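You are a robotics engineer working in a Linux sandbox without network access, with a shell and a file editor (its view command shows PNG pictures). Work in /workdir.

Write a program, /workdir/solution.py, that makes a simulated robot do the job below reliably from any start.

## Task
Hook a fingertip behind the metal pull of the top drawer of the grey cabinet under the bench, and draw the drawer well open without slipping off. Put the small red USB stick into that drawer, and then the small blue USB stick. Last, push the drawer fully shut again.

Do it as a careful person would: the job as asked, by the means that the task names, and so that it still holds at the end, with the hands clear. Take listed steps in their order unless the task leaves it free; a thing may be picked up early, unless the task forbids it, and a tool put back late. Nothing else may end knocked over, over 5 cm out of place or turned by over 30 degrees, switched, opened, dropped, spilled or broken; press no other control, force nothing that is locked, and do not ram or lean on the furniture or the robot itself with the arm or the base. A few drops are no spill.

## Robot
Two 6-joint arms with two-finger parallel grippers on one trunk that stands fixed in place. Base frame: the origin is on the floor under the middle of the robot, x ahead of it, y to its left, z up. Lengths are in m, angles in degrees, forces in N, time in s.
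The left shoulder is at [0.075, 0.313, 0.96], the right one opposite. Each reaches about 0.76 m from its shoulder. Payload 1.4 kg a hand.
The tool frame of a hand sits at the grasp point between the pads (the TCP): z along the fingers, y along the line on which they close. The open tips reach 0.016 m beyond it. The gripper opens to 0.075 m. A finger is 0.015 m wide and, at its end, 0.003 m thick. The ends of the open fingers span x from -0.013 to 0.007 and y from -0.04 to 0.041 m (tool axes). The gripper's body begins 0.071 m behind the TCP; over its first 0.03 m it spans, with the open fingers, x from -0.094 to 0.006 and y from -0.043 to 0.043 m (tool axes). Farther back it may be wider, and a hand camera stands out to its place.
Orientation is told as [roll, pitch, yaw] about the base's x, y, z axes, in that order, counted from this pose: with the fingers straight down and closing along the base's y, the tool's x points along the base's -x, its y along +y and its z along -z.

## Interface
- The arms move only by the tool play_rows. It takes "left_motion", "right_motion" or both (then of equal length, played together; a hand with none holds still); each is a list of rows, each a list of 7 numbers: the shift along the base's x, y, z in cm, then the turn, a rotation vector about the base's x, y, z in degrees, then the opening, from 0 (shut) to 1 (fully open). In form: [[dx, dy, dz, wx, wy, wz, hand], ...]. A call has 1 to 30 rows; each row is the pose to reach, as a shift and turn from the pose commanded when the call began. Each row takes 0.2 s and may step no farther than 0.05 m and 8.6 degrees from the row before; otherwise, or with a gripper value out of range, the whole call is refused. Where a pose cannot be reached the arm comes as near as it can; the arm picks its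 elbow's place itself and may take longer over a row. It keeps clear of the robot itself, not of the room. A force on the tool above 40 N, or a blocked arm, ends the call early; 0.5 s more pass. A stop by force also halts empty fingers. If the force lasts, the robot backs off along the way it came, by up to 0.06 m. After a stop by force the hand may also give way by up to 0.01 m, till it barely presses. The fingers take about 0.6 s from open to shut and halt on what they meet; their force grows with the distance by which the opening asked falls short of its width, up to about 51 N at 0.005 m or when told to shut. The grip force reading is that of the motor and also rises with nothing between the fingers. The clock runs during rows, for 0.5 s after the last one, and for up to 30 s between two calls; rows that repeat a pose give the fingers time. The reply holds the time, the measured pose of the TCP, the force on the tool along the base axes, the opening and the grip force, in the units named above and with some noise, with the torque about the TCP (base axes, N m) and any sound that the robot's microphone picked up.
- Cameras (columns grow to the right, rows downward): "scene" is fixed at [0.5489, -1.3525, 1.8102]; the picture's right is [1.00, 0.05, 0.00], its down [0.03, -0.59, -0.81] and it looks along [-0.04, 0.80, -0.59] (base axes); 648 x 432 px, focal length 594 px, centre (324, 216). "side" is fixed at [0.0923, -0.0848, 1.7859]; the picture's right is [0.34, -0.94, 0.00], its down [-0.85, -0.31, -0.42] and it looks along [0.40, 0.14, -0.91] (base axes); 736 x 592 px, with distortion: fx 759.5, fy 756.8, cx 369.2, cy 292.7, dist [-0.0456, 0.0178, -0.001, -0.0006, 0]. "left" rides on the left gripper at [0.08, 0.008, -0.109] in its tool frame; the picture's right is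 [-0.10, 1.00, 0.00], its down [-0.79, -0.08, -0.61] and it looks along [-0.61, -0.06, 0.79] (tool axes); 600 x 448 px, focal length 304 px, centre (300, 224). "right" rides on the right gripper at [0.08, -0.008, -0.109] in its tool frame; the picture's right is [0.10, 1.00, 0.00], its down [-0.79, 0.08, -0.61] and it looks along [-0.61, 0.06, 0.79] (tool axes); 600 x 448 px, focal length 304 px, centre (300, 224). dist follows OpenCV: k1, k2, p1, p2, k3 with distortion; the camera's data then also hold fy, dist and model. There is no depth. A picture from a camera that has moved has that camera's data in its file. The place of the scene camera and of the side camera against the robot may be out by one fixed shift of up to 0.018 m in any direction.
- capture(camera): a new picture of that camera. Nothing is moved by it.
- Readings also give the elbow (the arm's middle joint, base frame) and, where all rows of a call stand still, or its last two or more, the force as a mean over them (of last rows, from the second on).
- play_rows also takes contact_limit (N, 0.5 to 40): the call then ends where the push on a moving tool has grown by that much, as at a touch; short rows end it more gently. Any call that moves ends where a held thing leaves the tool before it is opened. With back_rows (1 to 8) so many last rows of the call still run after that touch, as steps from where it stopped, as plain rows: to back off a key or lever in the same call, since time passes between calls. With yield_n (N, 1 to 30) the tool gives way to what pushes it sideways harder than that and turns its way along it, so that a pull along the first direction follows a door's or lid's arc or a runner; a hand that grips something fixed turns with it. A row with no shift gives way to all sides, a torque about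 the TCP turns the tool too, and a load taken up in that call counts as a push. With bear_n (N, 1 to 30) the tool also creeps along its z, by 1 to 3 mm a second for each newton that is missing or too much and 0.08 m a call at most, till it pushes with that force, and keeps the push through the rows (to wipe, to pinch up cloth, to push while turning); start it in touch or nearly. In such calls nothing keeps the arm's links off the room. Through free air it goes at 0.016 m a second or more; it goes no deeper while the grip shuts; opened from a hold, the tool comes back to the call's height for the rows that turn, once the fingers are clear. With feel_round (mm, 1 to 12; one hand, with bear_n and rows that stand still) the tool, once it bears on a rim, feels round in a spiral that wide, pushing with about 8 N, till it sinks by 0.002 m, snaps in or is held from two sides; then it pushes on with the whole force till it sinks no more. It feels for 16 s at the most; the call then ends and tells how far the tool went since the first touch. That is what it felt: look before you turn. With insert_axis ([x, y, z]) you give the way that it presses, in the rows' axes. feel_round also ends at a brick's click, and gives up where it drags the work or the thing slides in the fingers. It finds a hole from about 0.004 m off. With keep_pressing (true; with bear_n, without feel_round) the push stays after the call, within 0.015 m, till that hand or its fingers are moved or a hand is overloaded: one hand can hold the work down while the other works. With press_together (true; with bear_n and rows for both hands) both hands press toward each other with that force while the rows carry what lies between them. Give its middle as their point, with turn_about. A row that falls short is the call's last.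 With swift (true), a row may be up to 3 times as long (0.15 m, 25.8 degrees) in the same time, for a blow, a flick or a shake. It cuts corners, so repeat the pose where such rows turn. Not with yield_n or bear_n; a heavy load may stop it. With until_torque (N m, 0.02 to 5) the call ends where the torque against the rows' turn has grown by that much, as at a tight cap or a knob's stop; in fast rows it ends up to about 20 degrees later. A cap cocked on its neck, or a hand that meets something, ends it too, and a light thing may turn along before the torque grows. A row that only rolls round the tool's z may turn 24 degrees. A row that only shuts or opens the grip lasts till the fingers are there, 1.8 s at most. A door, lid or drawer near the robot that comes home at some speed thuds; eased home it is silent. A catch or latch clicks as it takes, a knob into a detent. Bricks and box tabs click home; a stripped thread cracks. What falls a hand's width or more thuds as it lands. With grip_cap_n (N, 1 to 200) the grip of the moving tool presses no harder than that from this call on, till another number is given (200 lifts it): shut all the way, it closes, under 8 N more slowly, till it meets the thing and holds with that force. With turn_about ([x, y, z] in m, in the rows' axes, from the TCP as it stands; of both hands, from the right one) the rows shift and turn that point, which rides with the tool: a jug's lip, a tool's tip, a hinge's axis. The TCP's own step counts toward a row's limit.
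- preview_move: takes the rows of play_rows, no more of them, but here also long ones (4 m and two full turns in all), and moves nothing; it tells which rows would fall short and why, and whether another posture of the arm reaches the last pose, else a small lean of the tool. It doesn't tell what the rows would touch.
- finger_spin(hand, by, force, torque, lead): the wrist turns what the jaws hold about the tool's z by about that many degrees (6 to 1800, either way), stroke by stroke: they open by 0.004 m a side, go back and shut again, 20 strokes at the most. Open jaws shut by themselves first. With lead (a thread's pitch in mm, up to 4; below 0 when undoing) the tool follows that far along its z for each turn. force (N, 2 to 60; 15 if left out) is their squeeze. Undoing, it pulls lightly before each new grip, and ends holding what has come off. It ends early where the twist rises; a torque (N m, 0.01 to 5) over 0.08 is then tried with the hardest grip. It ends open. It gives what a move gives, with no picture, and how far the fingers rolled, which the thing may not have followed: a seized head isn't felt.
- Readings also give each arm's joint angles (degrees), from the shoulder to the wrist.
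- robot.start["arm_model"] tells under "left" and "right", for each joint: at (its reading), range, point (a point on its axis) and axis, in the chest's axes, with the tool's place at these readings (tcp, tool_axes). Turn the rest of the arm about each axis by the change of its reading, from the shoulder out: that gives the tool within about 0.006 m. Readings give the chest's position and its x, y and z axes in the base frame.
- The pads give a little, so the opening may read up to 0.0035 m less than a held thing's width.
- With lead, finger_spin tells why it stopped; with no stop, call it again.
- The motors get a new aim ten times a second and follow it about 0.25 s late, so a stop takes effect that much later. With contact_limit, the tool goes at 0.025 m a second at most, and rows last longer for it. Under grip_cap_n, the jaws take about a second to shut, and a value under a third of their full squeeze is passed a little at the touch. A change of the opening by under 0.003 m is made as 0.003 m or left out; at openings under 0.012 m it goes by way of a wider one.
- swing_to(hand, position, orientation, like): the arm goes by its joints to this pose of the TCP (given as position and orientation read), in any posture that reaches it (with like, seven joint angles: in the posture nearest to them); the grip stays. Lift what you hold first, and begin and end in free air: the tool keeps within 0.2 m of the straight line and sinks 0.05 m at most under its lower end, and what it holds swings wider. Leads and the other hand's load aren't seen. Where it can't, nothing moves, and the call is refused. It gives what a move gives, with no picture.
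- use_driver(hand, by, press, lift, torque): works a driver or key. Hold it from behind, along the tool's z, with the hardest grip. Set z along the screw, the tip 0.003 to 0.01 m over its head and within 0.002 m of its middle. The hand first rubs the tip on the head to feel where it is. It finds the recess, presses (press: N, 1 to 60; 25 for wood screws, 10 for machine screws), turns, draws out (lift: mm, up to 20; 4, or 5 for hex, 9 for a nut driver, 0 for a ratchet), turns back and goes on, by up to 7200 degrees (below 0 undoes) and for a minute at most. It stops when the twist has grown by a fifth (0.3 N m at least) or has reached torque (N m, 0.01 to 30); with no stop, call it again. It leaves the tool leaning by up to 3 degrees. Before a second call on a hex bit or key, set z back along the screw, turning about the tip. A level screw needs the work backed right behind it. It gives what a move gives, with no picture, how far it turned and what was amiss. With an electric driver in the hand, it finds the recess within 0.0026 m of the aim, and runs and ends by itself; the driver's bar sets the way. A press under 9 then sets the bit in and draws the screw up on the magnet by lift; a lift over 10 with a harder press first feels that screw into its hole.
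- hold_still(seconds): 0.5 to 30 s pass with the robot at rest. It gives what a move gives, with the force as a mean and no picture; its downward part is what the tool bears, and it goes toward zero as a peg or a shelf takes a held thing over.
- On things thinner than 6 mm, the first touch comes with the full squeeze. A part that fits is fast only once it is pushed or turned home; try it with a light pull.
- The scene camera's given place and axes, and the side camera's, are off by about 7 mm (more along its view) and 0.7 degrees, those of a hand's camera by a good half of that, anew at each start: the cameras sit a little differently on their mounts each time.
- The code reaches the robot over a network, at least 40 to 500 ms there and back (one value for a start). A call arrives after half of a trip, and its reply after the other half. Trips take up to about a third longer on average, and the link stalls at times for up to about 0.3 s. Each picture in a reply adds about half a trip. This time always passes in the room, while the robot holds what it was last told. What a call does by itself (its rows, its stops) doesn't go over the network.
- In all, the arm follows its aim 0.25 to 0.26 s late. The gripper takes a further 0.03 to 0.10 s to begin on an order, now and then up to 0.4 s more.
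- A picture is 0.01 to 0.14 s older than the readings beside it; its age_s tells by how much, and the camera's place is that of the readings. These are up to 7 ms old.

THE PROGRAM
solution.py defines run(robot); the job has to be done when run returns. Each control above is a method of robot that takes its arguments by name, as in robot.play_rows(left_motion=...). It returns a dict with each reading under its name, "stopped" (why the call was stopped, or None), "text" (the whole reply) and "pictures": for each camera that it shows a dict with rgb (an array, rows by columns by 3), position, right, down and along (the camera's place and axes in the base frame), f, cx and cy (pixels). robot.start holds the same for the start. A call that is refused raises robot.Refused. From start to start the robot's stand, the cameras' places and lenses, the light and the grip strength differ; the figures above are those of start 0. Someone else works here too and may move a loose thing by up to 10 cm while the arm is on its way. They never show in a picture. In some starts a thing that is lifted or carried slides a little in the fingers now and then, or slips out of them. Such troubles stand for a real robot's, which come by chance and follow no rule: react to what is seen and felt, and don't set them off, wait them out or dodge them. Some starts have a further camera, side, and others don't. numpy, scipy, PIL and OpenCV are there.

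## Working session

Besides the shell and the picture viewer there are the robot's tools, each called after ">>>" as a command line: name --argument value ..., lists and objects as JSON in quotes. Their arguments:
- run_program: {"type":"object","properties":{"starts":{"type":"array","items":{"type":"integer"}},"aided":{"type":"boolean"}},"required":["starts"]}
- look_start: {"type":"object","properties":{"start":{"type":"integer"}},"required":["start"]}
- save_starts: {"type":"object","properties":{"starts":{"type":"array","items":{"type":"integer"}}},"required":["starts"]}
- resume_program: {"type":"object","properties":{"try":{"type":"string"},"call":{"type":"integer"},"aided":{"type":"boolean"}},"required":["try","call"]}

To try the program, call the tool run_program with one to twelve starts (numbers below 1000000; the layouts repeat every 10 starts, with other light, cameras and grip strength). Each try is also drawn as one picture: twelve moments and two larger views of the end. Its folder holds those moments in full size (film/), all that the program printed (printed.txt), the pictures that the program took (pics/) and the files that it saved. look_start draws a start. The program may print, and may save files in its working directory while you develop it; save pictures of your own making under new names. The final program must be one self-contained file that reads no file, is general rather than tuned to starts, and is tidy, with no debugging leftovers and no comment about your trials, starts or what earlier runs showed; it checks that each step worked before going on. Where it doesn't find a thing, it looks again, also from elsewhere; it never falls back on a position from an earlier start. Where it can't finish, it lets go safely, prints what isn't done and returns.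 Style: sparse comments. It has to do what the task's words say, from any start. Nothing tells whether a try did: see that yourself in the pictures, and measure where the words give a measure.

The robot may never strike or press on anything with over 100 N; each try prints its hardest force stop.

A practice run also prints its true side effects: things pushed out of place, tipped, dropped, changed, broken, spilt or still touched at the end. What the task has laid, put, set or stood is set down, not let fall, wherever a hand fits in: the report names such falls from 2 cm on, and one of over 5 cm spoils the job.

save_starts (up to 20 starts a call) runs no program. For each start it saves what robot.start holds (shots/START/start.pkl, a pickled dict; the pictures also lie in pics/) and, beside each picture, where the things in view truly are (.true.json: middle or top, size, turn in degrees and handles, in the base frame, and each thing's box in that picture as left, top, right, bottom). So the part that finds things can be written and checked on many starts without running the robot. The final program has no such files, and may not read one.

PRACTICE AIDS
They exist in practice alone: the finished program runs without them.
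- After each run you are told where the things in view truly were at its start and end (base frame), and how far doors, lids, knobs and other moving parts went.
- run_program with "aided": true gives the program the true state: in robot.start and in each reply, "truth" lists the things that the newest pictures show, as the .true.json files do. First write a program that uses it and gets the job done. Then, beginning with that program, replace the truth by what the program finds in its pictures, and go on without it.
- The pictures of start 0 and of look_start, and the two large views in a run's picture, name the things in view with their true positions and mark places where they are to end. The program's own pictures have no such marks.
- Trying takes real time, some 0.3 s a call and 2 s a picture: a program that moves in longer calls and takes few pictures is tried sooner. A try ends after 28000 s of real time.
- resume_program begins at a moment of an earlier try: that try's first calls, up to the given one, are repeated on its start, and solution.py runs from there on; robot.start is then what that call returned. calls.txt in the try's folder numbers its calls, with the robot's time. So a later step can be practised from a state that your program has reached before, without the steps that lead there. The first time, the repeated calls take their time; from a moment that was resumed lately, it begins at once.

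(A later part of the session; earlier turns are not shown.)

```bash
cd /workdir/dev && cat p1.py p2.py
```

```text
"""Open the cabinet's top drawer with a hooked fingertip, put the red and then the blue USB stick in, and shut it."""
import contextlib
import copy
import itertools

import cv2
import numpy as np
from scipy import ndimage
from scipy.optimize import least_squares
from scipy.spatial import cKDTree
from scipy.spatial.distance import cdist
from scipy.spatial.transform import Rotation, Slerp

X, Y, Z = np.eye(3)
DOWNWARD = np.diag([-1.0, 1.0, -1.0])
RNG = np.random.default_rng(0)

# Furniture dimensions in the cabinet frame: origin on the floor under the middle of the front,
# x out of the front, y to the right, z up.
PULL_Z, PULL_OUT, PULL_RADIUS = 0.552, 0.044, 0.005
BOW = [(0.0, 0.056), (0.022, 0.053), (0.035, 0.048), (0.041, 0.037), (PULL_OUT, 0.015)]
BOW = BOW + [(x, -y) for x, y in BOW[::-1]]
DRAWERS, PITCH, FRONT_TOP, FRONT_HALF, FRONT_THICK = 6, 0.0965, 0.597, 0.1575, 0.015
CASE_HALF, CASE_TOP = 0.1805, 0.619
TRAY_HALF, TRAY_WALL, TRAY_FLOOR, TRAY_RIM = 0.14, 0.0044, 0.516, 0.572
BENCH_OUT, BENCH_UNDER, BENCH_TOP, BENCH_END = 0.0575, 0.71, 0.74, -0.32
FURNITURE = [((-0.7, BENCH_OUT), (BENCH_END, 1.5), (BENCH_UNDER, BENCH_TOP)),
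             ((-0.7, 0.035), (-0.3, 1.5), (0.665, BENCH_UNDER)),
             ((-0.01, 0.035), (-0.29, -0.25), (0, BENCH_UNDER)),
             ((-0.5, 0), (-CASE_HALF, CASE_HALF), (0, CASE_TOP))]
STICK, PLUG = np.array([0.04, 0.0175, 0.009]), 0.013

# Gripper dimensions in the tool frame.
FULL_GAP, TIP = 0.075, 0.016
FINGER_OUTLINE = np.array([(0.006, 0.0205, -0.047), (0.006, 0.0072, -0.012), (0.0044, 0.0031, TIP), (0.0044, 0.0, TIP),
                           (-0.007, -0.0003, 0.012), (-0.02, 0.0, -0.002), (-0.045, 0.0016, -0.03)])

HOOK_DEPTH, DRAW_TO, WELL_OPEN, SHUT = 0.025, 0.32, 0.27, 0.004
NARROW, LET_GO = 0.025, 0.016
FIRM = 24.0
# Ways to pinch a stick: opening, shift sideways, cost.
PINCHES = [(0.046, 0, 0), (0.036, 0.003, 3), (0.036, -0.003, 3), (NARROW, 0, 12)]


class Trouble(Exception):
    pass


def dot(a, b):
    return (a * b).sum(axis=-1)


def unit(v):
    return v / np.maximum(np.linalg.norm(v, axis=-1, keepdims=True), 1e-12)


def turn(axis, degrees):
    return Rotation.from_rotvec(np.multiply.outer(degrees, axis), degrees=True).as_matrix()


def turn_between(a, b):
    return Rotation.from_matrix(b @ np.swapaxes(a, -1, -2)).as_rotvec(degrees=True)


def polyline(corners, step):
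    corners = np.asarray(corners, float)
    run = np.r_[0, np.cumsum(np.linalg.norm(np.diff(corners, axis=0), axis=1))]
    at = np.linspace(0, run[-1], int(run[-1] / step) + 2)
    return np.stack([np.interp(at, run, c) for c in corners.T], axis=1)


def grid(*values):
    return np.array(list(itertools.product(*values)), float).T


class Frame:
    def __init__(self, origin, axes):
        self.origin, self.axes = np.asarray(origin, float), np.asarray(axes, float)

    def out(self, local):
        return np.asarray(local) @ self.axes.T + self.origin

    def into(self, points):
        return (np.asarray(points) - self.origin) @ self.axes

    def local(self, other):
        return Frame(self.into(other.origin), self.axes.T @ other.axes)

    def placed(self, local):
        return Frame(self.out(local.origin), self.axes @ local.axes)

    def moved(self, shift, rotvec=(0, 0, 0), pivot=0.0):
        rot = Rotation.from_rotvec(rotvec, degrees=True).as_matrix()
        return Frame(rot @ (self.origin - pivot) + pivot + shift, rot @ self.axes)

    def levelled(self, anchor):
        axes = turn(Z, np.degrees(np.arctan2(-self.axes[0, 1], self.axes[1, 1])))
        return Frame(self.out(anchor) - axes @ anchor, axes)


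# ---------------------------------------------------------------- seeing

EDGE, RISE, SEAM, BAR = range(4)
PRIOR = 1.4


class View:
    """A picture with its camera; `shut_off` marks the pixels that the gripper covers."""

    def __init__(self, picture):
        self.rgb = np.asarray(picture["rgb"]).astype(np.float32)
        self.grey = np.log(self.rgb.mean(axis=2) + 10)
        self.camera = Frame(picture["position"], np.array([picture["right"], picture["down"], picture["along"]]).T)
        self.focal = np.array([picture["f"], picture.get("fy", picture["f"])])
        self.centre = np.array([picture["cx"], picture["cy"]])
        self.dist = np.asarray(picture.get("dist", np.zeros(5)), float)
        self.shut_off = np.zeros(self.grey.shape, np.float32)

    def project(self, points):
        local = self.camera.into(points)
        flat = np.clip(local[..., :2] / np.maximum(local[..., 2:], 1e-3), -3, 3)
        r2 = (flat ** 2).sum(axis=-1, keepdims=True)
        return flat * (1 + self.dist[0] * r2 + self.dist[1] * r2 ** 2) * self.focal + self.centre

    def on_level(self, pixels, height):
        flat = (np.asarray(pixels, float) - self.centre) / self.focal
        flat = flat / (1 + self.dist[0] * (flat ** 2).sum(axis=-1, keepdims=True))
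        ray = flat @ self.camera.axes[:, :2].T + self.camera.axes[:, 2]
        return self.camera.origin + ray * (height - self.camera.origin[2]) / np.minimum(ray[..., 2:], -1e-3)

    def within(self, frame):
        view = copy.copy(self)
        view.camera = frame.local(self.camera)
        return view

    def sees(self, pixels):
        return sample(1 - self.shut_off, pixels) > 0.99


def sample(image, pixels, border=cv2.BORDER_CONSTANT):
    pixels = np.asarray(pixels, np.float32)
    found = cv2.remap(image, pixels.reshape(-1, pixels.shape[-2], 2), None, cv2.INTER_LINEAR, borderMode=border)
    return found.reshape(pixels.shape[:-1] + image.shape[2:])


def strokes(corners, step, kind, radius=0.0, slides=0):
    """Rows of: middle (3), direction (3), kind, radius, whether it rides with the top drawer."""
    points = polyline(corners, step)
    extra = np.tile([kind, radius, slides], (len(points) - 1, 1))
    return np.c_[(points[1:] + points[:-1]) / 2, unit(np.diff(points, axis=0)), extra]


def responses(image, pixels, along, kind, width, reach):
    """How much each stroke looks like its kind at half-pixel offsets across it."""
    across = along[:, ::-1] * [-1, 1]
    pad = 2 * int(width.max() * 1.5 + 4)
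    offsets = np.arange(-2 * reach - pad, 2 * reach + pad + 1) / 2
    line = pixels[:, None] + offsets[:, None] * across[:, None]
    profile = np.mean([sample(image, line + s * along[:, None], cv2.BORDER_REPLICATE) for s in (-2.4, -1.2, 0, 1.2, 2.4)], axis=0)
    profile = ndimage.gaussian_filter1d(profile, 1.0, axis=1)
    middle = np.arange(pad, len(offsets) - pad)

    def at(offset):
        steps = np.round(2 * offset * np.ones(len(pixels))).astype(int)
        return np.take_along_axis(profile, middle + steps[:, None], axis=1)

    slope = at(1.0) - at(-1.0)
    left, right = at(-width - 2.0), at(width + 2.0)
    inner = (at(-0.6 * width) + at(0.0) + at(0.6 * width)) / 3
    kind = kind[:, None]
    value = np.select([kind == EDGE, kind == RISE, kind == SEAM],
                      [np.abs(slope) / 0.15, slope / 0.2, (np.minimum(left, right) - at(0.0)) / 0.05],
                      (inner - 0.75 * np.maximum(left, right) - 0.25 * np.minimum(left, right)) / 0.15)
    value = np.maximum(value, 0)
    return value / (1 + ndimage.maximum_filter1d(value, 13, axis=1))


def climb(table, slope, origin, tries, blurs):
    """Mean-shift the tries uphill on the strokes' response tables. Returns the distinct peaks, the best first."""
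    size = table.shape[1]
    rows = np.arange(len(table)) * size
    pairs = (slope[:, None] * slope[None]).reshape(-1, len(table)).T

    def read(values, tries):
        at = np.clip(2 * (tries - origin) @ slope + (size - 1) / 2, 0, size - 1.001)
        low = at.astype(int)
        return values.ravel()[low + rows] * (low + 1 - at) + values.ravel()[low + rows + 1] * (at - low)

    def ranked(values, tries):
        return tries[np.argsort(PRIOR / 2 * dot(tries, tries) - read(values, tries).sum(axis=1))]

    for blur in blurs:
        soft = ndimage.gaussian_filter1d(table, 2 * blur, axis=1) * np.hypot(1, blur)
        soft[:, [0, -1]] = 0.5 * soft.mean(axis=1, keepdims=True)
        rise = 2 * ndimage.gaussian_filter1d(table, 2 * blur, axis=1, order=1) * np.hypot(1, blur)
        tries = ranked(soft, tries)[:150]
        for _ in range(10):
            stiff = (read(soft, tries) @ pairs).reshape(len(tries), len(origin), -1) / (1 + blur ** 2) / 1.5
            pull = read(rise, tries) @ slope.T - PRIOR * tries
            tries = tries + np.linalg.solve(stiff + PRIOR * np.eye(len(origin)), pull[..., None])[..., 0]
        tries = ranked(soft, tries)
        apart = cdist(tries @ slope, tries @ slope) / np.sqrt(len(table))
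        tries = tries[~np.triu(apart < blur, 1).any(axis=0)]
    return tries, read(table, tries[:1])[0]


def fit_strokes(view, model, place, spread, hidden=False):
    """Find the parameters of place(params) -> (points, directions) that lay the model on the picture.

    `spread` is their prior standard deviation about zero. Returns them and the match of each stroke seen.
    """
    def refine(centre, scatter, reach, blurs):
        points, directions = place(centre * spread)
        pixels = view.project(points)
        along = view.project(points + 1e-3 * directions) - pixels
        scale = view.focal[0] / np.maximum(view.camera.into(points)[:, 2], 0.03)
        seen = view.sees(pixels) & (np.linalg.norm(along, axis=1) > 2e-4 * scale) & np.logical_not(hidden)
        match = np.full(len(model), np.nan)
        if seen.sum() < 12:
            return [centre], match
        pixels, along = pixels[seen], unit(along[seen])
        slope = np.array([dot(view.project(place((centre + nudge) * spread)[0][seen]) - pixels, along[:, ::-1] * [-1, 1])
                          for nudge in 0.01 * np.eye(len(spread))]) / 0.01
        table = responses(view.grey, pixels, along, model[seen, 6], np.minimum((model[:, 7] * scale)[seen], 25), reach)
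        tries = centre + RNG.normal(size=(len(scatter), len(spread))) * scatter[:, None]
        peaks, match[seen] = climb(table, slope, centre, tries, blurs)
        return peaks, match

    fits = []
    for rough in refine(np.zeros(len(spread)), np.linspace(0, 1.5, 3000), 70, (5, 3, 2))[0][:5]:
        closer = refine(rough, np.linspace(0, 0.4, 40), 24, (3, 2, 1.2))[0][0]
        peaks, match = refine(closer, np.linspace(0, 0.1, 8), 8, (1.2, 0.6))
        fits.append((peaks[0], match))
    best, match = max(fits, key=lambda fit: evidence(fit[1]) - PRIOR / 2 * dot(fit[0], fit[0]))
    return best * spread, match


def quality(match):
    return np.nansum(match) / (np.isfinite(match).sum() + 10)


def evidence(match):
    return np.nansum(match - 0.2)


def drawer_boxes(opening):
    """The top drawer's front, bottom and two sides."""
    under = FRONT_TOP - PITCH
    return [((opening - FRONT_THICK - TRAY_WALL, opening), (-FRONT_HALF, FRONT_HALF), (under, FRONT_TOP)),
            ((-0.1, opening), (-TRAY_HALF, TRAY_HALF), (under, TRAY_FLOOR)),
            ((-0.1, opening), (-TRAY_HALF - TRAY_WALL, -TRAY_HALF), (under, TRAY_RIM)),
            ((-0.1, opening), (TRAY_HALF, TRAY_HALF + TRAY_WALL), (under, TRAY_RIM))]


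def cabinet_strokes(opening):
    drawn = opening > 0.012
    parts = [strokes([(0, -CASE_HALF, CASE_TOP), (0, CASE_HALF, CASE_TOP)], 0.015, EDGE),
             strokes([(BENCH_OUT, 0.4, BENCH_UNDER), (BENCH_OUT, -0.3, BENCH_UNDER)], 0.015, RISE)]
    for k in range(DRAWERS):
        top, pull, step = FRONT_TOP - k * PITCH, PULL_Z - k * PITCH, 0.008 + 0.004 * k
        border = RISE if drawn and k == 0 else SEAM
        parts.append(strokes([(x, y, pull) for x, y in BOW[2:-2]], step / 2, BAR, PULL_RADIUS, k == 0))
        parts.append(strokes([(0, FRONT_HALF, top), (0, -FRONT_HALF, top)], step, border, 0.001))
        for side in (-1, 1):
            parts.append(strokes([(0, side * FRONT_HALF, z) for z in (top - PITCH, top)[::side]], step, border, 0.0007))
            parts.append(strokes([(0, side * CASE_HALF, z) for z in (top, top - PITCH)], step, EDGE))
    if drawn:
        front = grid((-FRONT_THICK, 0), (-FRONT_HALF, FRONT_HALF), [FRONT_TOP]).T + [0.002, 0, -0.003]
        parts += [strokes(front[[0, 2, 3, 1]], 0.005, EDGE, 0, 1), strokes(front[:2], 0.005, RISE, 0, 1)]
        rim = grid((-0.03, -0.33), [TRAY_HALF + TRAY_WALL], [TRAY_RIM]).T
        corner = grid((-0.33, -0.03), [TRAY_HALF], [TRAY_FLOOR]).T
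        for line in (rim, corner):
            parts += [strokes(line, 0.008, RISE, 0, 1), strokes(line[::-1] * [1, -1, 1], 0.008, RISE, 0, 1)]
    return np.concatenate(parts)


def hidden_by(boxes, eye, points, grown):
    hidden = np.zeros(points.shape[:-1], bool)
    for box in boxes:
        share = (np.array(box) + [-grown, grown] - eye[:, None]) / (points - eye + 1e-9)[..., None]
        hidden |= np.maximum(share.min(axis=-1).max(axis=-1), 0) < np.minimum(share.max(axis=-1).min(axis=-1), 1)
    return hidden


def fit_cabinet(view, frame, opening, pivot, shift, degrees, slide=1e-4):
    """Refine the cabinet's frame and the drawer's opening within the given doubts."""
    model = cabinet_strokes(opening)

    def place(x):
        moved = frame.moved(x[:3], x[3:6], pivot)
        return moved.out(model[:, :3] + (opening + x[6]) * model[:, 8:] * X), model[:, 3:6] @ moved.axes.T

    hidden = hidden_by(FURNITURE + drawer_boxes(opening), frame.into(view.camera.origin),
                       frame.into(place(np.zeros(7))[0]) + 0.002 * Z, -0.002)
    x, match = fit_strokes(view, model, place, np.r_[shift * np.ones(3), degrees * np.ones(3), slide], hidden)
    return frame.moved(x[:3], x[3:6], pivot), opening + x[6], match


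def cabinet_guesses(view, count=3):
    """Places and headings at which a stack of bright bows hangs under a bench edge."""
    cell = 0.005
    ground = np.stack(np.meshgrid(np.arange(0.0, 1.1, cell), np.arange(-0.9, 0.9, cell), [0.0], indexing="ij"), -1)[:, :, 0]
    smooth = cv2.GaussianBlur(view.grey, (0, 0), 0.8)
    bright = cv2.morphologyEx(smooth, cv2.MORPH_TOPHAT, cv2.getStructuringElement(cv2.MORPH_ELLIPSE, (9, 9)))
    bright = cv2.GaussianBlur(np.minimum(bright / 0.35, 1) * (1 - view.shut_off), (0, 0), 1.0)
    bow = np.c_[polyline(BOW, 0.008), np.zeros(len(polyline(BOW, 0.008)))]
    edge = polyline([(BENCH_OUT, -0.28, 0), (BENCH_OUT, 0.28, 0)], 0.04)
    plain = np.array([(0, y, 0) for y in (-0.13, -0.11, -0.09, 0.09, 0.11, 0.13)])

    def gather(image, offsets):
        padded, (h, w) = np.pad(image, 70), image.shape
        return np.array([padded[i:i + h, j:j + w] for i, j in np.round(offsets[:, :2] / cell).astype(int) + 70])

    found = []
    for rise in np.arange(-0.03, 0.031, 0.012):
        levels = [sample(bright, view.project(ground + (PULL_Z + rise - k * PITCH / 2) * Z)) for k in range(2 * DRAWERS)]
        on, between = sum(levels[::2]), sum(levels[1::2])
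        pixels = view.project(ground + (BENCH_UNDER + rise) * Z)
        top = np.where(view.sees(pixels), sample(smooth, pixels), np.nan)
        for heading in np.arange(95, 266, 5):
            axes = turn(Z, heading)
            drop = gather(top, (edge - 0.015 * X) @ axes.T) - gather(top, (edge + 0.015 * X) @ axes.T)
            score = (gather(on - 0.5 * between, bow @ axes.T).mean(axis=0) - gather(on + between, plain @ axes.T).mean(axis=0) / 2
                     + 2 * (drop > 0.3).mean(axis=0))
            score[((view.camera.origin - ground) @ axes[:, 0] < 0.05) | (ground @ axes[:, 0] > -0.25)] = -9
            spot = np.unravel_index(np.argmax(score), score.shape)
            found.append((score[spot], Frame(ground[spot] + rise * Z, axes)))
    guesses = []
    for _, frame in sorted(found, key=lambda item: -item[0]):
        if all(np.linalg.norm(frame.origin - g.origin) > 0.05 or frame.axes[:, 0] @ g.axes[:, 0] < 0.98 for g in guesses):
            guesses.append(frame)
    return guesses[:count]
```

```bash
cd /workdir/dev && cat p2b.py k3.py
```

```text
def cover_gripper(view, gap):
    finger = np.r_[FINGER_OUTLINE, grid((-0.08, 0.006), (0.002, 0.021), (-0.064,)).T] + gap / 2 * Y
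    half = max(0.043, gap / 2 + 0.021)
    for solid in (finger, finger * [1, -1, 1], grid((-0.094, 0.006), (-half, half), (-0.1, -0.058)).T):
        cv2.fillConvexPoly(view.shut_off, cv2.convexHull(np.round(view.project(solid)).astype(np.int32)), 1)
    view.shut_off = cv2.dilate(view.shut_off, np.ones((7, 7)))


def mount_error(view, gap):
    """How far the hand camera sits from its given place (tool axes), from the outline of the fingers."""
    finger = FINGER_OUTLINE + gap / 2 * Y
    model = np.r_[strokes(finger, 0.002, RISE), strokes(finger[::-1] * [1, -1, 1], 0.002, RISE)]
    shift, match = fit_strokes(view, model, lambda x: (model[:, :3] - x, model[:, 3:6]), np.full(3, 0.0045))
    return shift, quality(match)


def tinted(view, colour):
    red, green, blue = np.moveaxis(cv2.GaussianBlur(view.rgb, (0, 0), 0.7) + 8, 2, 0)
    if colour == "red":
        return (red > 1.75 * green) & (red > 1.6 * blue) & (green - blue < 0.3 * (red - green)) & (red - green > 30)
    return (blue > 1.45 * red) & (blue > 1.15 * green) & (blue - red > 25)


def blobs(view, colour):
    """Outlines of the patches of that colour, drawn halfway between the patch and its surroundings."""
    weights = np.float32([1, -1.3, 0.3] if colour == "red" else [-1, 0, 1])
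    strength = cv2.GaussianBlur(view.rgb @ weights / (view.rgb.max(axis=2) + 60), (0, 0), 0.6)
    labels, _ = ndimage.label(tinted(view, colour))
    for number, (rows, columns) in enumerate(ndimage.find_objects(labels), 1):
        top, left = max(rows.start - 8, 0), max(columns.start - 8, 0)
        window = np.s_[top:rows.stop + 8, left:columns.stop + 8]
        core = labels[window] == number
        if core.sum() < 8:
            continue
        away = ndimage.distance_transform_edt(~core)
        level = (np.percentile(strength[window][core], 70) + np.median(strength[window][away > 4])) / 2
        fine = cv2.resize(np.where(away < 4, strength[window] - level, -1).astype(np.float32), None, fx=4, fy=4)
        outlines = cv2.findContours(np.uint8(fine > 0), cv2.RETR_EXTERNAL, cv2.CHAIN_APPROX_NONE)[0]
        if outlines:
            yield (max(outlines, key=len)[:, 0] - 1.5) / 4 + [left, top]


def fit_stick(view, outline, height, slack):
    """Lay the stick's body under an outline. Returns the misfit and a frame under its middle with x along it."""
    angles = np.linspace(0, 2 * np.pi, 32, endpoint=False)
    compass = np.array([np.cos(angles), np.sin(angles)])
    extent = (outline @ compass).max(axis=0) + 0.9
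    cut = ~view.sees(outline[(outline @ compass).argmax(axis=0)] + 2 * compass.T)
    flat = view.on_level(outline, height + STICK[2] / 2)
    middle = flat.mean(axis=0) - STICK[2] / 2 * Z
    if cut.mean() > 0.4 or not 0.02 < np.linalg.norm(np.ptp(flat, axis=0)) < 0.14:
        return np.inf, None
    noise = 0.5 + 0.0005 * view.focal[0] / np.linalg.norm(middle - view.camera.origin)

    def place(x):
        return Frame(middle + x[:3] / 1000, turn(Z, x[3]))

    def misses(x, size):
        corners = place(x).out(grid((-0.5, 0.5), (-0.5, 0.5), (0.25, 1)).T * size)
        miss = (view.project(corners) @ compass).max(axis=0) - extent
        return np.r_[np.where(cut & (miss > 0), 0.2 * miss, miss) / noise, 4 * x[2] / 1000 / slack]

    fits = []
    for size, doubt in ((STICK, 0.0), (STICK[[0, 2, 1]], 0.3)):
        for heading in (0, 60, 120):
            found = least_squares(misses, [0.0, 0.0, 0.0, heading], args=(size,), max_nfev=15)
            fits.append((np.sqrt(np.mean(found.fun ** 2)) + doubt + cut.mean(), place(found.x)))
    return min(fits, key=lambda fit: fit[0])


def plug_forward(view, stick):
    """The stick's frame with x toward its greyer end, where the metal plug is."""
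    def saturation(frame):
        pixels = view.project(frame.out(grid((0.025, 0.029), (-0.002, 0.002), [0.007]).T))
        rgb = sample(view.rgb, pixels).mean(axis=0) + 1
        return np.ptp(rgb) / rgb.max() if view.sees(pixels).all() else 0.3

    return min(stick, Frame(stick.origin, stick.axes @ turn(Z, 180)), key=saturation)


def drawer_contents(view, opening):
    """Points (cabinet frame) on whatever stands out from the drawer's plain bottom."""
    xs, ys = np.arange(0, max(opening - 0.035, 0.01), 0.002), np.arange(-TRAY_HALF + 0.012, TRAY_HALF - 0.012, 0.002)
    floor = grid(xs, ys, [TRAY_FLOOR + 0.004]).T.reshape(len(xs), len(ys), 3)
    pixels = view.project(floor)
    hidden = hidden_by(FURNITURE + drawer_boxes(opening), view.camera.origin, floor + 0.003 * Z, 0.006)
    shade = np.log(cv2.GaussianBlur(sample(view.rgb, pixels), (0, 0), 1) + 15)
    tint = shade - shade.mean(axis=2, keepdims=True)
    odd = ((np.linalg.norm(tint - np.median(tint, axis=(0, 1)), axis=2) > 0.17)
           | (np.abs(shade.mean(axis=2) - ndimage.median_filter(shade.mean(axis=2), 19)) > 0.2))
    points = floor[::2, ::2][(odd & view.sees(pixels) & ~ndimage.binary_dilation(hidden, iterations=2))[::2, ::2]]
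    return np.r_[points, points + 0.014 * Z]


# ---------------------------------------------------------------- arm geometry

# Joints: yaw, shoulder lift, elbow bend, wrist pitch, wrist sway, roll; all but yaw count from the stretched arm.
UPPER_ARM, FOREARM, WRIST_LINK, SHOULDER_OUT = 0.264, 0.2522, 0.074, 0.02
WRIST_CENTRE = np.array([-0.044, 0.0, -0.166])
JOINT_LOW = np.array([-140, -60, 12, -70, -80, -114])
JOINT_HIGH = np.array([140, 114, 155, 98, 80, 114])
JOINT_EASE = np.array([20, 12, 33, 14, 14, 8])
JOINT_STRAIN = np.array([6, 6, 12, 6, 6, 6])


def joints_for(base, position, axes):
    centre = position + axes @ WRIST_CENTRE
    radial = unit((centre - base) * [1, 1, 0])
    normal = np.cross(Z, radial)
    sway = dot(axes[..., 2], normal)
    link = unit(axes[..., 2] - sway[..., None] * normal)
    span = centre - WRIST_LINK * link - base - SHOULDER_OUT * radial
    bend = np.arccos(np.clip((dot(span, span) - UPPER_ARM ** 2 - FOREARM ** 2) / (2 * UPPER_ARM * FOREARM), -1, 1))
    lift = np.arctan2(dot(span, radial), span[..., 2]) - np.arctan2(FOREARM * np.sin(bend), UPPER_ARM + FOREARM * np.cos(bend))
    pitch = (np.arctan2(dot(link, radial), link[..., 2]) - lift - bend + np.pi) % (2 * np.pi) - np.pi
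    back = np.cross(normal, link)
    roll = np.arctan2(-dot(back, axes[..., 1]), dot(back, axes[..., 0]))
    yaw = np.arctan2(radial[..., 1], radial[..., 0])
    return np.degrees(np.stack([yaw, lift, bend, pitch, np.arcsin(np.clip(sway, -1, 1)), roll], axis=-1))


def skeleton(base, joints):
    """Shoulder, elbow, wrist, wrist motor, TCP and tool axes."""
    yaw, lift, bend, pitch, sway, roll = np.moveaxis(np.radians(joints), -1, 0)[..., None]
    radial = np.cos(yaw) * X + np.sin(yaw) * Y
    normal = np.cross(Z, radial)
    upper, fore, link = (np.sin(a) * radial + np.cos(a) * Z for a in (lift, lift + bend, lift + bend + pitch))
    shoulder = base + SHOULDER_OUT * radial
    elbow = shoulder + UPPER_ARM * upper
    wrist = elbow + FOREARM * fore
    centre = wrist + WRIST_LINK * link
    back = np.cross(normal, link)
    z = np.cos(sway) * link + np.sin(sway) * normal
    x = np.cos(roll) * back + np.sin(roll) * np.cross(z, back)
    axes = np.stack([x, np.cross(z, x), z], axis=-1)
    return shoulder, elbow, wrist, centre - 0.05 * back, centre - axes @ WRIST_CENTRE, axes


def hand_balls(gap):
    """Centres and radii in the tool frame; the first four are the fingertips."""
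    finger = [(0.001, 0.002, 0.013, 0.003), (-0.002, 0.004, 0.004, 0.005),
              (0.001, 0.005, -0.008, 0.005), (0.0, 0.008, -0.024, 0.008), (-0.003, 0.012, -0.043, 0.011),
              (-0.006, 0.013, -0.064, 0.013), (-0.016, 0.003, -0.003, 0.004), (-0.029, 0.004, -0.018, 0.005),
              (-0.043, 0.005, -0.034, 0.006), (-0.064, 0.007, -0.047, 0.008), (-0.085, 0.011, -0.063, 0.012),
              (-0.044, 0.012, -0.06, 0.013)]
    balls = [(x, side * (gap / 2 + y), z, r) for x, y, z, r in finger for side in (-1, 1)]
    balls += [(x, y, -0.083, 0.017) for x in (-0.08, -0.044, -0.008) for y in (-0.03, 0, 0.03)]
    balls += [(-0.044, 0, z, 0.032) for z in (-0.11, -0.14, -0.17, -0.195)]
    return np.array(balls + [(-0.08, 0, -0.11, 0.018), (0.015, 0, -0.11, 0.012), (0.05, 0, -0.11, 0.014), (0.086, 0, -0.115, 0.023)])


def arm_balls(base, joints, gap):
    shoulder, elbow, wrist, motor, position, axes = skeleton(base, joints)
    hand = hand_balls(gap)
    links = [motor] + [elbow + s * (wrist - elbow) for s in (1, 0.8, 0.6, 0.4, 0.2, 0)] + [elbow + s * (shoulder - elbow) for s in (0.2, 0.4)]
    centres = np.concatenate([position[..., None, :] + hand[:, :3] @ np.swapaxes(axes, -1, -2), np.stack(links, axis=-2)], axis=-2)
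    return centres, np.r_[hand[:, 3], 0.046, 0.045, 0.04, 0.033, 0.036, 0.04, 0.05, 0.04, 0.04]


def box_distance(points, boxes):
    nearest = np.full(points.shape[:-1], np.inf, np.float32)
    columns = np.moveaxis(points, -1, 0).astype(np.float32, order="C")
    for box in boxes:
        nearest = np.minimum(nearest, sum((c - np.clip(c, low, high)) ** 2 for c, (low, high) in zip(columns, np.float32(box))))
    return np.sqrt(nearest)


TRUNK = [((-0.1, 0.16), (-0.44, 0.44), (0.79, 0.85)), ((-0.075, 0.075), (-0.07, 0.07), (0, 0.79)),
         ((-0.08, 0.0), (-0.04, 0.04), (0.85, 2)),
         ((0, 0.12), (0.25, 0.35), (0.85, 1.0)), ((0, 0.12), (-0.35, -0.25), (0.85, 1.0))]
```

```bash
cd /workdir/dev && cat p3.py
```

```text
class Room:
    """What is known to be in the arms' way; loose things are point clouds in the cabinet frame."""

    def __init__(self):
        self.cabinet, self.opening = None, 0.0
        self.things = {}

    def fittings(self, opening, with_pull):
        clutter = ((-0.7, -0.24), (BENCH_END, 1.5), (BENCH_TOP, BENCH_TOP + 0.09))
        lower_pulls = ((0, PULL_OUT + PULL_RADIUS), (-0.06, 0.06), (0, PULL_Z - PITCH + PULL_RADIUS))
        pull = ((opening, opening + PULL_OUT + PULL_RADIUS), (-0.06, 0.06), (PULL_Z - PULL_RADIUS, PULL_Z + PULL_RADIUS))
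        return FURNITURE + drawer_boxes(opening) + [clutter, lower_pulls] + [pull] * with_pull

    def clearance(self, hand, joints, gap, touching=False, opening=None):
        """Free space round each ball of the arm; with `touching`, balls near the fingertips need less of it."""
        centres, radii = arm_balls(hand.base, joints, gap)
        parked = ((0, 0.4), sorted(-hand.sign * np.array([0.26, 0.52])), (0.95, 1.3))
        free = 2 * (box_distance(centres, TRUNK + [parked]) - radii - 0.009)
        if self.cabinet is not None:
            local = self.cabinet.into(centres)
            room = box_distance(local, self.fittings(max(self.opening if opening is None else opening, 0), opening is None))
            balls = hand_balls(gap)
            leeway = touching * np.maximum(0.03 - 0.3 * np.hypot(balls[:, 0], balls[:, 2] - TIP), 0)
            room[..., :len(balls)] += leeway
            for cloud in self.things.values():
                near = cKDTree(cloud).query(local[..., :len(balls), :], distance_upper_bound=0.08)[0] - 0.006
                room[..., :len(balls)] = np.minimum(room[..., :len(balls)], near + np.minimum(leeway, 0.013))
            free = np.minimum(free, room - radii)
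        return free

    def cost(self, hand, positions, axes, gap, wanted, least, **options):
        """How awkward these tool poses are: infinite if out of reach or with under `least` of free space."""
        joints = joints_for(hand.base, positions, axes)
        spare = np.minimum(joints - np.maximum(hand.offsets, 0) - JOINT_LOW, JOINT_HIGH - joints + hand.offsets)
        cost = np.where((spare > 0).all(axis=-1), np.maximum(1 - spare / JOINT_EASE, 0) ** 2 @ JOINT_STRAIN, np.inf)
        able = np.isfinite(cost)
        free = self.clearance(hand, joints[able], gap, **options).min(axis=-1)
        cost[able] += np.where(free > least, 10 * (np.maximum(wanted - free, 0) / (wanted - least)) ** 2, np.inf)
        return cost


# ---------------------------------------------------------------- planning

def plan_route(room, hand, goal, margin):
    """Tool poses along a short free way in joint space, found by bending the straight one at random."""
    ends = np.array([hand.joints(hand.tool), hand.joints(goal)])
    end_balls = arm_balls(hand.base, ends, hand.gap)[0]
    end_free = room.clearance(hand, ends, hand.gap)
    limits = np.minimum(JOINT_LOW + 4, ends.min(axis=0)), np.maximum(JOINT_HIGH - 4, ends.max(axis=0))
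    for share in (1, 1, 0.5, 0.5, 0.3):
        best = np.linspace(*ends, 5)
        for spread in (0, 20, 12, 12, 8, 8, 5, 5, 3, 3, 2, 2):
            noise = RNG.normal(size=(80 if spread else 1, 5, 6))
            noise = (noise + noise[:, :1]) * np.outer([0, 1, 1, 1, 0], [1, 1, 1, 0.8, 0.6, 1])
            knots = np.clip(best + np.linspace(0, spread, len(noise))[:, None, None] * noise, *limits)
            paths = np.concatenate([np.linspace(knots[:, k], knots[:, k + 1], 13, axis=1)[:, 1:] for k in range(4)], axis=1)
            balls = arm_balls(hand.base, paths, hand.gap)[0]
            need = np.minimum(*[free - 0.004 + 0.2 * share * np.linalg.norm(balls - at, axis=-1)
                                for free, at in zip(end_free, end_balls)])
            lack = np.maximum(np.minimum(need, margin * share) - room.clearance(hand, paths, hand.gap), 0).max(axis=2).sum(axis=1)
            k = np.argmin(np.linalg.norm(np.diff(balls, axis=1), axis=-1).mean(axis=2).sum(axis=1) + 10 * lack + 0.05 * (lack > 0))
            best = knots[k]
            if lack[k] == 0 and spread < 8:
                return [Frame(*pose) for pose in zip(*skeleton(hand.base, paths[k])[4:])]
    raise Trouble("no free way for the arm")


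def plan_view(room, hand, target, eye, margin):
    """A tool pose whose camera sees the target above the fingers from near `eye`, and its cost."""
    count = 4000
    axes = Rotation.from_rotvec(RNG.normal(size=(count, 3)) * [0.35, 0.35, 0]).as_matrix() @ turn(Z, RNG.uniform(-180, 180, count)) @ DOWNWARD
    rays = unit(RNG.normal(size=(count, 3)) * [0.1, 0.04, 0] + [0, -0.3, 1]) @ hand.mount.axes.T
    distance = np.linalg.norm(target - eye)
    eyes = target - distance * RNG.uniform(0.9, 1.25, (count, 1)) * (axes @ rays[..., None])[..., 0]
    positions = eyes - axes @ hand.mount.origin
    change = joints_for(hand.base, positions, axes) - hand.joints(hand.tool)
    cost = (dot(eyes - eye, eyes - eye) / (0.2 * distance) ** 2 + dot(change, change) / 80 ** 2 + 4 * (1 + axes[:, 2, 2])
            + room.cost(hand, positions, axes, FULL_GAP, margin + 0.02, margin))
    return cost.min(), Frame(positions[cost.argmin()], axes[cost.argmin()])


def finger_pose(axes, out, up):
    """TCP (cabinet frame) that puts the open finger nearest the front there, its blade centred on the pull."""
    tip = axes[..., 2] * TIP - axes[..., 1] * np.sign(axes[..., :1, 1]) * (FULL_GAP / 2 + 0.0015)
    blade = axes @ unit(np.array([0.38, 0, 1]))
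    aside = HOOK_DEPTH * blade[..., 1:2] / blade[..., 2:] * (Y - axes[..., 1:2, 1] / axes[..., :1, 1] * X)
    return np.multiply.outer(out, X) + (PULL_Z + up) * Z - aside - tip


def slant(axes):
    """How far the finger's blade runs outward for each metre upward."""
    return -axes[..., 2, 1] / axes[..., 0, 1]


def tip_at_bar(axes, pushing):
    return PULL_OUT + (0.011 if pushing else -0.007) - HOOK_DEPTH * slant(axes)


def plan_slide(room, hands, openings, pushing):
    """Choose a hand and its axes (cabinet frame) for each of these rising openings; a pull may end short of the last."""
    angles = np.arange(-40, 61, 5), np.arange(-15, 46, 5), np.arange(-20, 21, 10)
    shape = [len(a) for a in angles]

    def axes_for(side, tilt, lean, twist):
        return turn(Z, side * twist) @ turn(Y, lean) @ turn(X, side * tilt) @ turn(Z, side * 90) @ DOWNWARD

    tilt, lean, twist = grid(*angles)
    moves = 0.15 * np.abs(np.indices((3, 3, 3)) - 1).sum(axis=0)
    plans = []
    for hand, side in itertools.product(hands, (-1, 1)):
        axes = axes_for(side, tilt, lean, twist)

        def cost_at(opening, out=0.0, rise=0.0):
            positions = finger_pose(axes, opening + tip_at_bar(axes, pushing) + out, rise - HOOK_DEPTH)
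            return room.cost(hand, room.cabinet.out(positions), room.cabinet.axes @ axes, FULL_GAP, 0.03 + 0.015 * pushing, 0.008,
                             touching=True, opening=opening).reshape(shape)

        costs = [cost_at(opening) for opening in openings[:-1]] + [cost_at(openings[-1], 0.015 * pushing)]
        style = ((tilt / 50) ** 2 + ((lean - 8 * pushing) / 18) ** 2 + (twist / 9) ** 2).reshape(shape)
        entry = cost_at(openings[0], -0.01) if pushing else cost_at(openings[0], 0.05 * slant(axes) - 0.006, 0.05)
        wrist_give = (unit((room.cabinet.origin - hand.base) * [1, 1, 0]) @ room.cabinet.axes[:, 0]) ** 2
        totals = [2 * costs[0] + 2 * entry + style + 25 * wrist_give]
        for k in range(1, len(openings)):
            reached = ndimage.grey_erosion(np.minimum(totals[-1], 1e9), structure=-moves, mode="nearest")
            totals.append(reached + 0.4 * (np.maximum(costs[k], costs[k if pushing else max(k - 2, 0)]) + style))
        for last in range(len(openings) - 1, -1, -1)[:1 if pushing else 4]:
            total = totals[last] + costs[last] + cost_at(openings[last], 0.05 * slant(axes) + (0.015 if pushing else -0.02), 0.05)
            states = [np.array(np.unravel_index(total.argmin(), shape))]
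            for earlier in totals[:last][::-1]:
                around = np.pad(earlier, 1, constant_values=np.inf)[tuple(slice(i, i + 3) for i in states[-1])] + moves
                states.append(np.clip(states[-1] + np.unravel_index(around.argmin(), moves.shape) - 1, 0, np.array(shape) - 1))
            path = [ndimage.gaussian_filter1d(1.0 * a[i], 0.8, mode="nearest") for a, i in zip(angles, np.array(states[::-1]).T)]
            plans.append((total.min() + 600 * (openings[-1] - openings[last]), hand, axes_for(side, *path)))
    cost, hand, path = min(plans, key=lambda plan: plan[0])
    if cost > 1e6:
        raise Trouble("neither hand can follow the drawer's pull")
    return hand, path


def tips_on(axes, point, gap):
    """TCP that stands the lower fingertip on the level of this point, with the point between the fingers."""
    drop = np.abs(axes[..., 2:, 1]) * gap / 2 + np.abs(axes[..., 2:, 0]) * 0.004
    return point - axes[..., 2] * [0.012, 0.012, TIP] + drop * Z


def plan_grasp(room, hands, stick):
    """The hand, its axes, its opening and its shift sideways for pinching the stick across its width."""
    flip, skew, lean, bank = grid((0, 180), np.arange(-40, 41, 8), np.arange(-35, 61, 5), np.arange(-20, 21, 4))
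    axes = stick.axes @ turn(Z, flip + skew) @ turn(X, bank) @ turn(Y, -lean) @ DOWNWARD
    style = (skew / 10) ** 2 + (lean / 25) ** 2 + (np.maximum(lean - 25, 0) / 6) ** 2 + (bank / 5) ** 2 + (bank / 11) ** 4
    plans = []
    for hand, (gap, aside, extra) in itertools.product(hands, PINCHES):
        positions = tips_on(axes, stick.out(aside * Y), gap)
        cost = style + extra
        for rise in (0, 0.04):
            cost += room.cost(hand, positions + rise * Z, axes, gap, 0.024, 0.01, touching=True) / 2
        plans.append((cost.min(), hand, axes[cost.argmin()], gap, aside))
    cost, *plan = min(plans, key=lambda plan: plan[0])
    if not np.isfinite(cost):
        raise Trouble("neither hand can get at the stick")
    return plan


def plan_carry(room, hand, lengthwise):
    """Poses that take the held stick, low and never over open floor, to above a free spot in the drawer; and that spot."""
    cabinet = room.cabinet
    x, y, spin, tip, bank = grid(np.arange(0.1, room.opening - 0.045, 0.015), np.arange(-0.105, 0.11, 0.015),
                                 np.arange(-120, 121, 15), np.arange(-24, 25, 8), (-12, 0, 12))
    spots = np.c_[x, y, np.full(len(x), TRAY_FLOOR)]
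    axes = turn(Z, spin) @ cabinet.axes.T @ hand.tool.axes @ turn(Y, tip) @ turn(X, bank)
    extent = np.array([0.025 * axes @ lengthwise, (hand.gap / 2 + 0.006) * axes[..., 1]])
    footprint = spots + np.r_[extent, -extent]
    free = np.minimum(TRAY_HALF - np.abs(footprint[..., 1]), room.opening - FRONT_THICK - TRAY_WALL - footprint[..., 0])
    free = np.minimum(free, cKDTree(room.things["drawer"][:, :2]).query(footprint[..., :2])[0]).min(axis=0) - 0.01
    style = (spin / 70) ** 2 + (tip / 9) ** 2 + (bank / 12) ** 2 + (axes[:, 2, 1] / 0.2) ** 2
    cost = np.where(free > 0.004, (np.maximum(0.035 - free, 0) / 0.008) ** 2 + style, np.inf)
    positions = tips_on(axes, spots, hand.gap)
    start = cabinet.into(hand.tool.origin)
    top = max(start[2], FRONT_TOP + 0.04)
    for share in (0, 0.2, 0.5, 1):
        able = np.isfinite(cost)
        raised = positions[able] + share * (top - positions[able, 2:]) * Z
        cost[able] += room.cost(hand, cabinet.out(raised), cabinet.axes @ axes[able], hand.gap + LET_GO, 0.04, 0.012,
                                touching=share == 0) / 2
    for k in np.argsort(cost)[:min(np.isfinite(cost).sum(), 1000)]:
        edge = [(max(start[0], 0.02), np.clip(start[1], -0.07, 0.07), top)] if start[2] > BENCH_TOP else []
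        points = cabinet.out(polyline([start, (*start[:2], top), *edge, (*positions[k, :2], top)], 0.01))
        ends = Rotation.from_matrix([hand.tool.axes, cabinet.axes @ axes[k]])
        turned = Slerp([0, 1], ends)(np.linspace(0, 1, len(points))).as_matrix()
        if np.isfinite(room.cost(hand, points[2:], turned[2:], hand.gap, 0.03, 0.012, touching=True)).all():
            return [Frame(*pose) for pose in zip(points, turned)], Frame(cabinet.out(positions[k]), turned[-1])
    raise Trouble("no free spot in the drawer is within reach")


# ---------------------------------------------------------------- moving

class Hand:
    """One arm. `reading` and `command` are poses as the robot tells them; `tool` and `aim` allow for its joints' offsets."""

    def __init__(self, robot, side):
        self.robot, self.side = robot, side
        self.sign = 1 if side == "left" else -1
        self.base = robot.start["chest position"] + np.array(robot.start["arm_model"][side]["point"][0]) * [1, 1, 0]
        self.parking = Frame(self.base + [0.19, self.sign * 0.1, 0.02], DOWNWARD)
        self.offsets = np.zeros(6)
        self.read(robot.start)
        self.command, self.asked_gap = self.reading, FULL_GAP
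        self.mount = self.reading.local(View(robot.start["pictures"][side]).camera)
        self.mount_errors, self.clicked = [], False
        self.look(robot.start["pictures"][side])

    def joints(self, pose):
        return joints_for(self.base, pose.origin, pose.axes)

    def bent(self, pose, degrees):
        return Frame(*skeleton(self.base, self.joints(pose) + degrees)[4:])

    @property
    def tool(self):
        return self.bent(self.reading, self.offsets)

    @property
    def aim(self):
        return self.bent(self.command, self.offsets)

    @property
    def lag(self):
        return self.reading.origin - self.command.origin

    def read(self, reply):
        angles = Rotation.from_euler("xyz", reply[self.side + "_orientation"], degrees=True)
        self.reading = Frame(reply[self.side + "_position"], angles.as_matrix() @ DOWNWARD)
        self.gap, self.force = reply[self.side + "_finger_gap"], np.linalg.norm(reply[self.side + "_wrist_force"])

    def look(self, picture=None):
        """The hand camera's view, with the camera placed in the tool frame."""
        view = View(picture or self.robot.capture(camera=self.side)["pictures"][self.side])
        axes = view.camera.axes @ self.mount.axes.T
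        self.reading, view.camera = Frame(view.camera.origin - axes @ self.mount.origin, axes), self.mount
        if self.gap > 0.07 and len(self.mount_errors) < 5:
            error, fit = mount_error(view, self.gap)
            if fit > 0.3:
                self.mount_errors.append(error)
        if self.mount_errors:
            view.camera = self.mount.moved(np.median(self.mount_errors, axis=0))
        cover_gripper(view, self.gap)
        return view

    def play(self, positions, axes):
        told = self.bent(Frame(positions, axes), -self.offsets)
        rows = np.c_[(told.origin - self.command.origin) * 100, turn_between(self.command.axes, told.axes),
                     np.full(len(axes), self.asked_gap / FULL_GAP)]
        reply = self.robot.play_rows(**{self.side + "_motion": rows.tolist()})
        lead = self.joints(self.command) - self.joints(self.reading)
        self.read(reply)
        self.clicked |= "click" in str(reply.get("heard"))
        self.command = Frame(told.origin[-1], told.axes[-1])
        cut_short = reply["stopped"] or next((reply[key] for key in reply if "out of reach" in key), None)
        if cut_short:
            self.command = self.reading if reply["stopped"] else self.bent(self.reading, lead)
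            raise Trouble(f"the {self.side} arm stopped: {cut_short}")

    def follow(self, poses, speed, rest=1):
        """Go through the poses at up to `speed` (m/s), easing in and out."""
        points = np.array([pose.origin for pose in (self.aim, *poses)])
        axes = np.array([pose.axes for pose in (self.aim, *poses)])
        rows = np.maximum(np.linalg.norm(np.diff(points, axis=0), axis=1) / (0.2 * speed),
                          np.linalg.norm(turn_between(axes[:-1], axes[1:]), axis=1) / min(6, 50 * speed))
        run = np.r_[0, np.cumsum(rows + 1e-6)]
        bounds = np.linspace(0, run[-1], int(run[-1] / 24) + 2)
        for begin, end in zip(bounds, bounds[1:]):
            count = int(end - begin) + 3
            pace = np.minimum(np.minimum(np.arange(count) + 0.5, count - 0.5 - np.arange(count)) / 2, 1)
            at = np.r_[np.minimum(begin + (end - begin) * np.cumsum(pace) / pace.sum(), end), [end] * rest]
            self.play(np.stack([np.interp(at, run, c) for c in points.T], axis=1),
                      Slerp(run, Rotation.from_matrix(axes))(at).as_matrix())

    def drive(self, poses, speed, most_lag=0.02):
        """Follow the poses with the soft joints aimed ahead by what they now fall short."""
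        lead = (self.joints(self.command) - self.joints(self.reading)) / max(np.linalg.norm(self.lag) / most_lag, 1)
        self.follow([self.bent(pose, lead) for pose in poses], speed)

    def reach(self, goal, speed=0.05, within=0.004):
        """Go to the goal, correcting once; returns the distance left."""
        for _ in range(2):
            self.drive([goal], speed)
            left = np.linalg.norm(self.tool.origin - goal.origin)
            if left < within:
                break
        return left

    def shift(self, by, speed=0.05):
        self.follow([self.aim.moved(by)], speed)

    def grip(self, gap, sink=0.0):
        if gap != self.asked_gap:
            self.asked_gap = min(gap, FULL_GAP)
            self.follow([self.aim.moved(-sink * Z)], 0.05, rest=2)

    def touch_down(self, level):
        """Sink in small steps until the hand stops following, which is due with the TCP at about that level."""
        heights = [self.tool.origin[2]] * 2
        while self.tool.origin[2] > level - 0.025:
            self.shift(-0.003 * Z)
            heights.append(self.tool.origin[2])
            firm = 0.011 if heights[-1] < level + 0.005 else 0.016
            if self.force > FIRM or self.lag[2] > 0.025 or (self.lag[2] > firm and heights[-3] - heights[-1] < 0.0015):
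                return
        raise Trouble("the hand met no surface")
```

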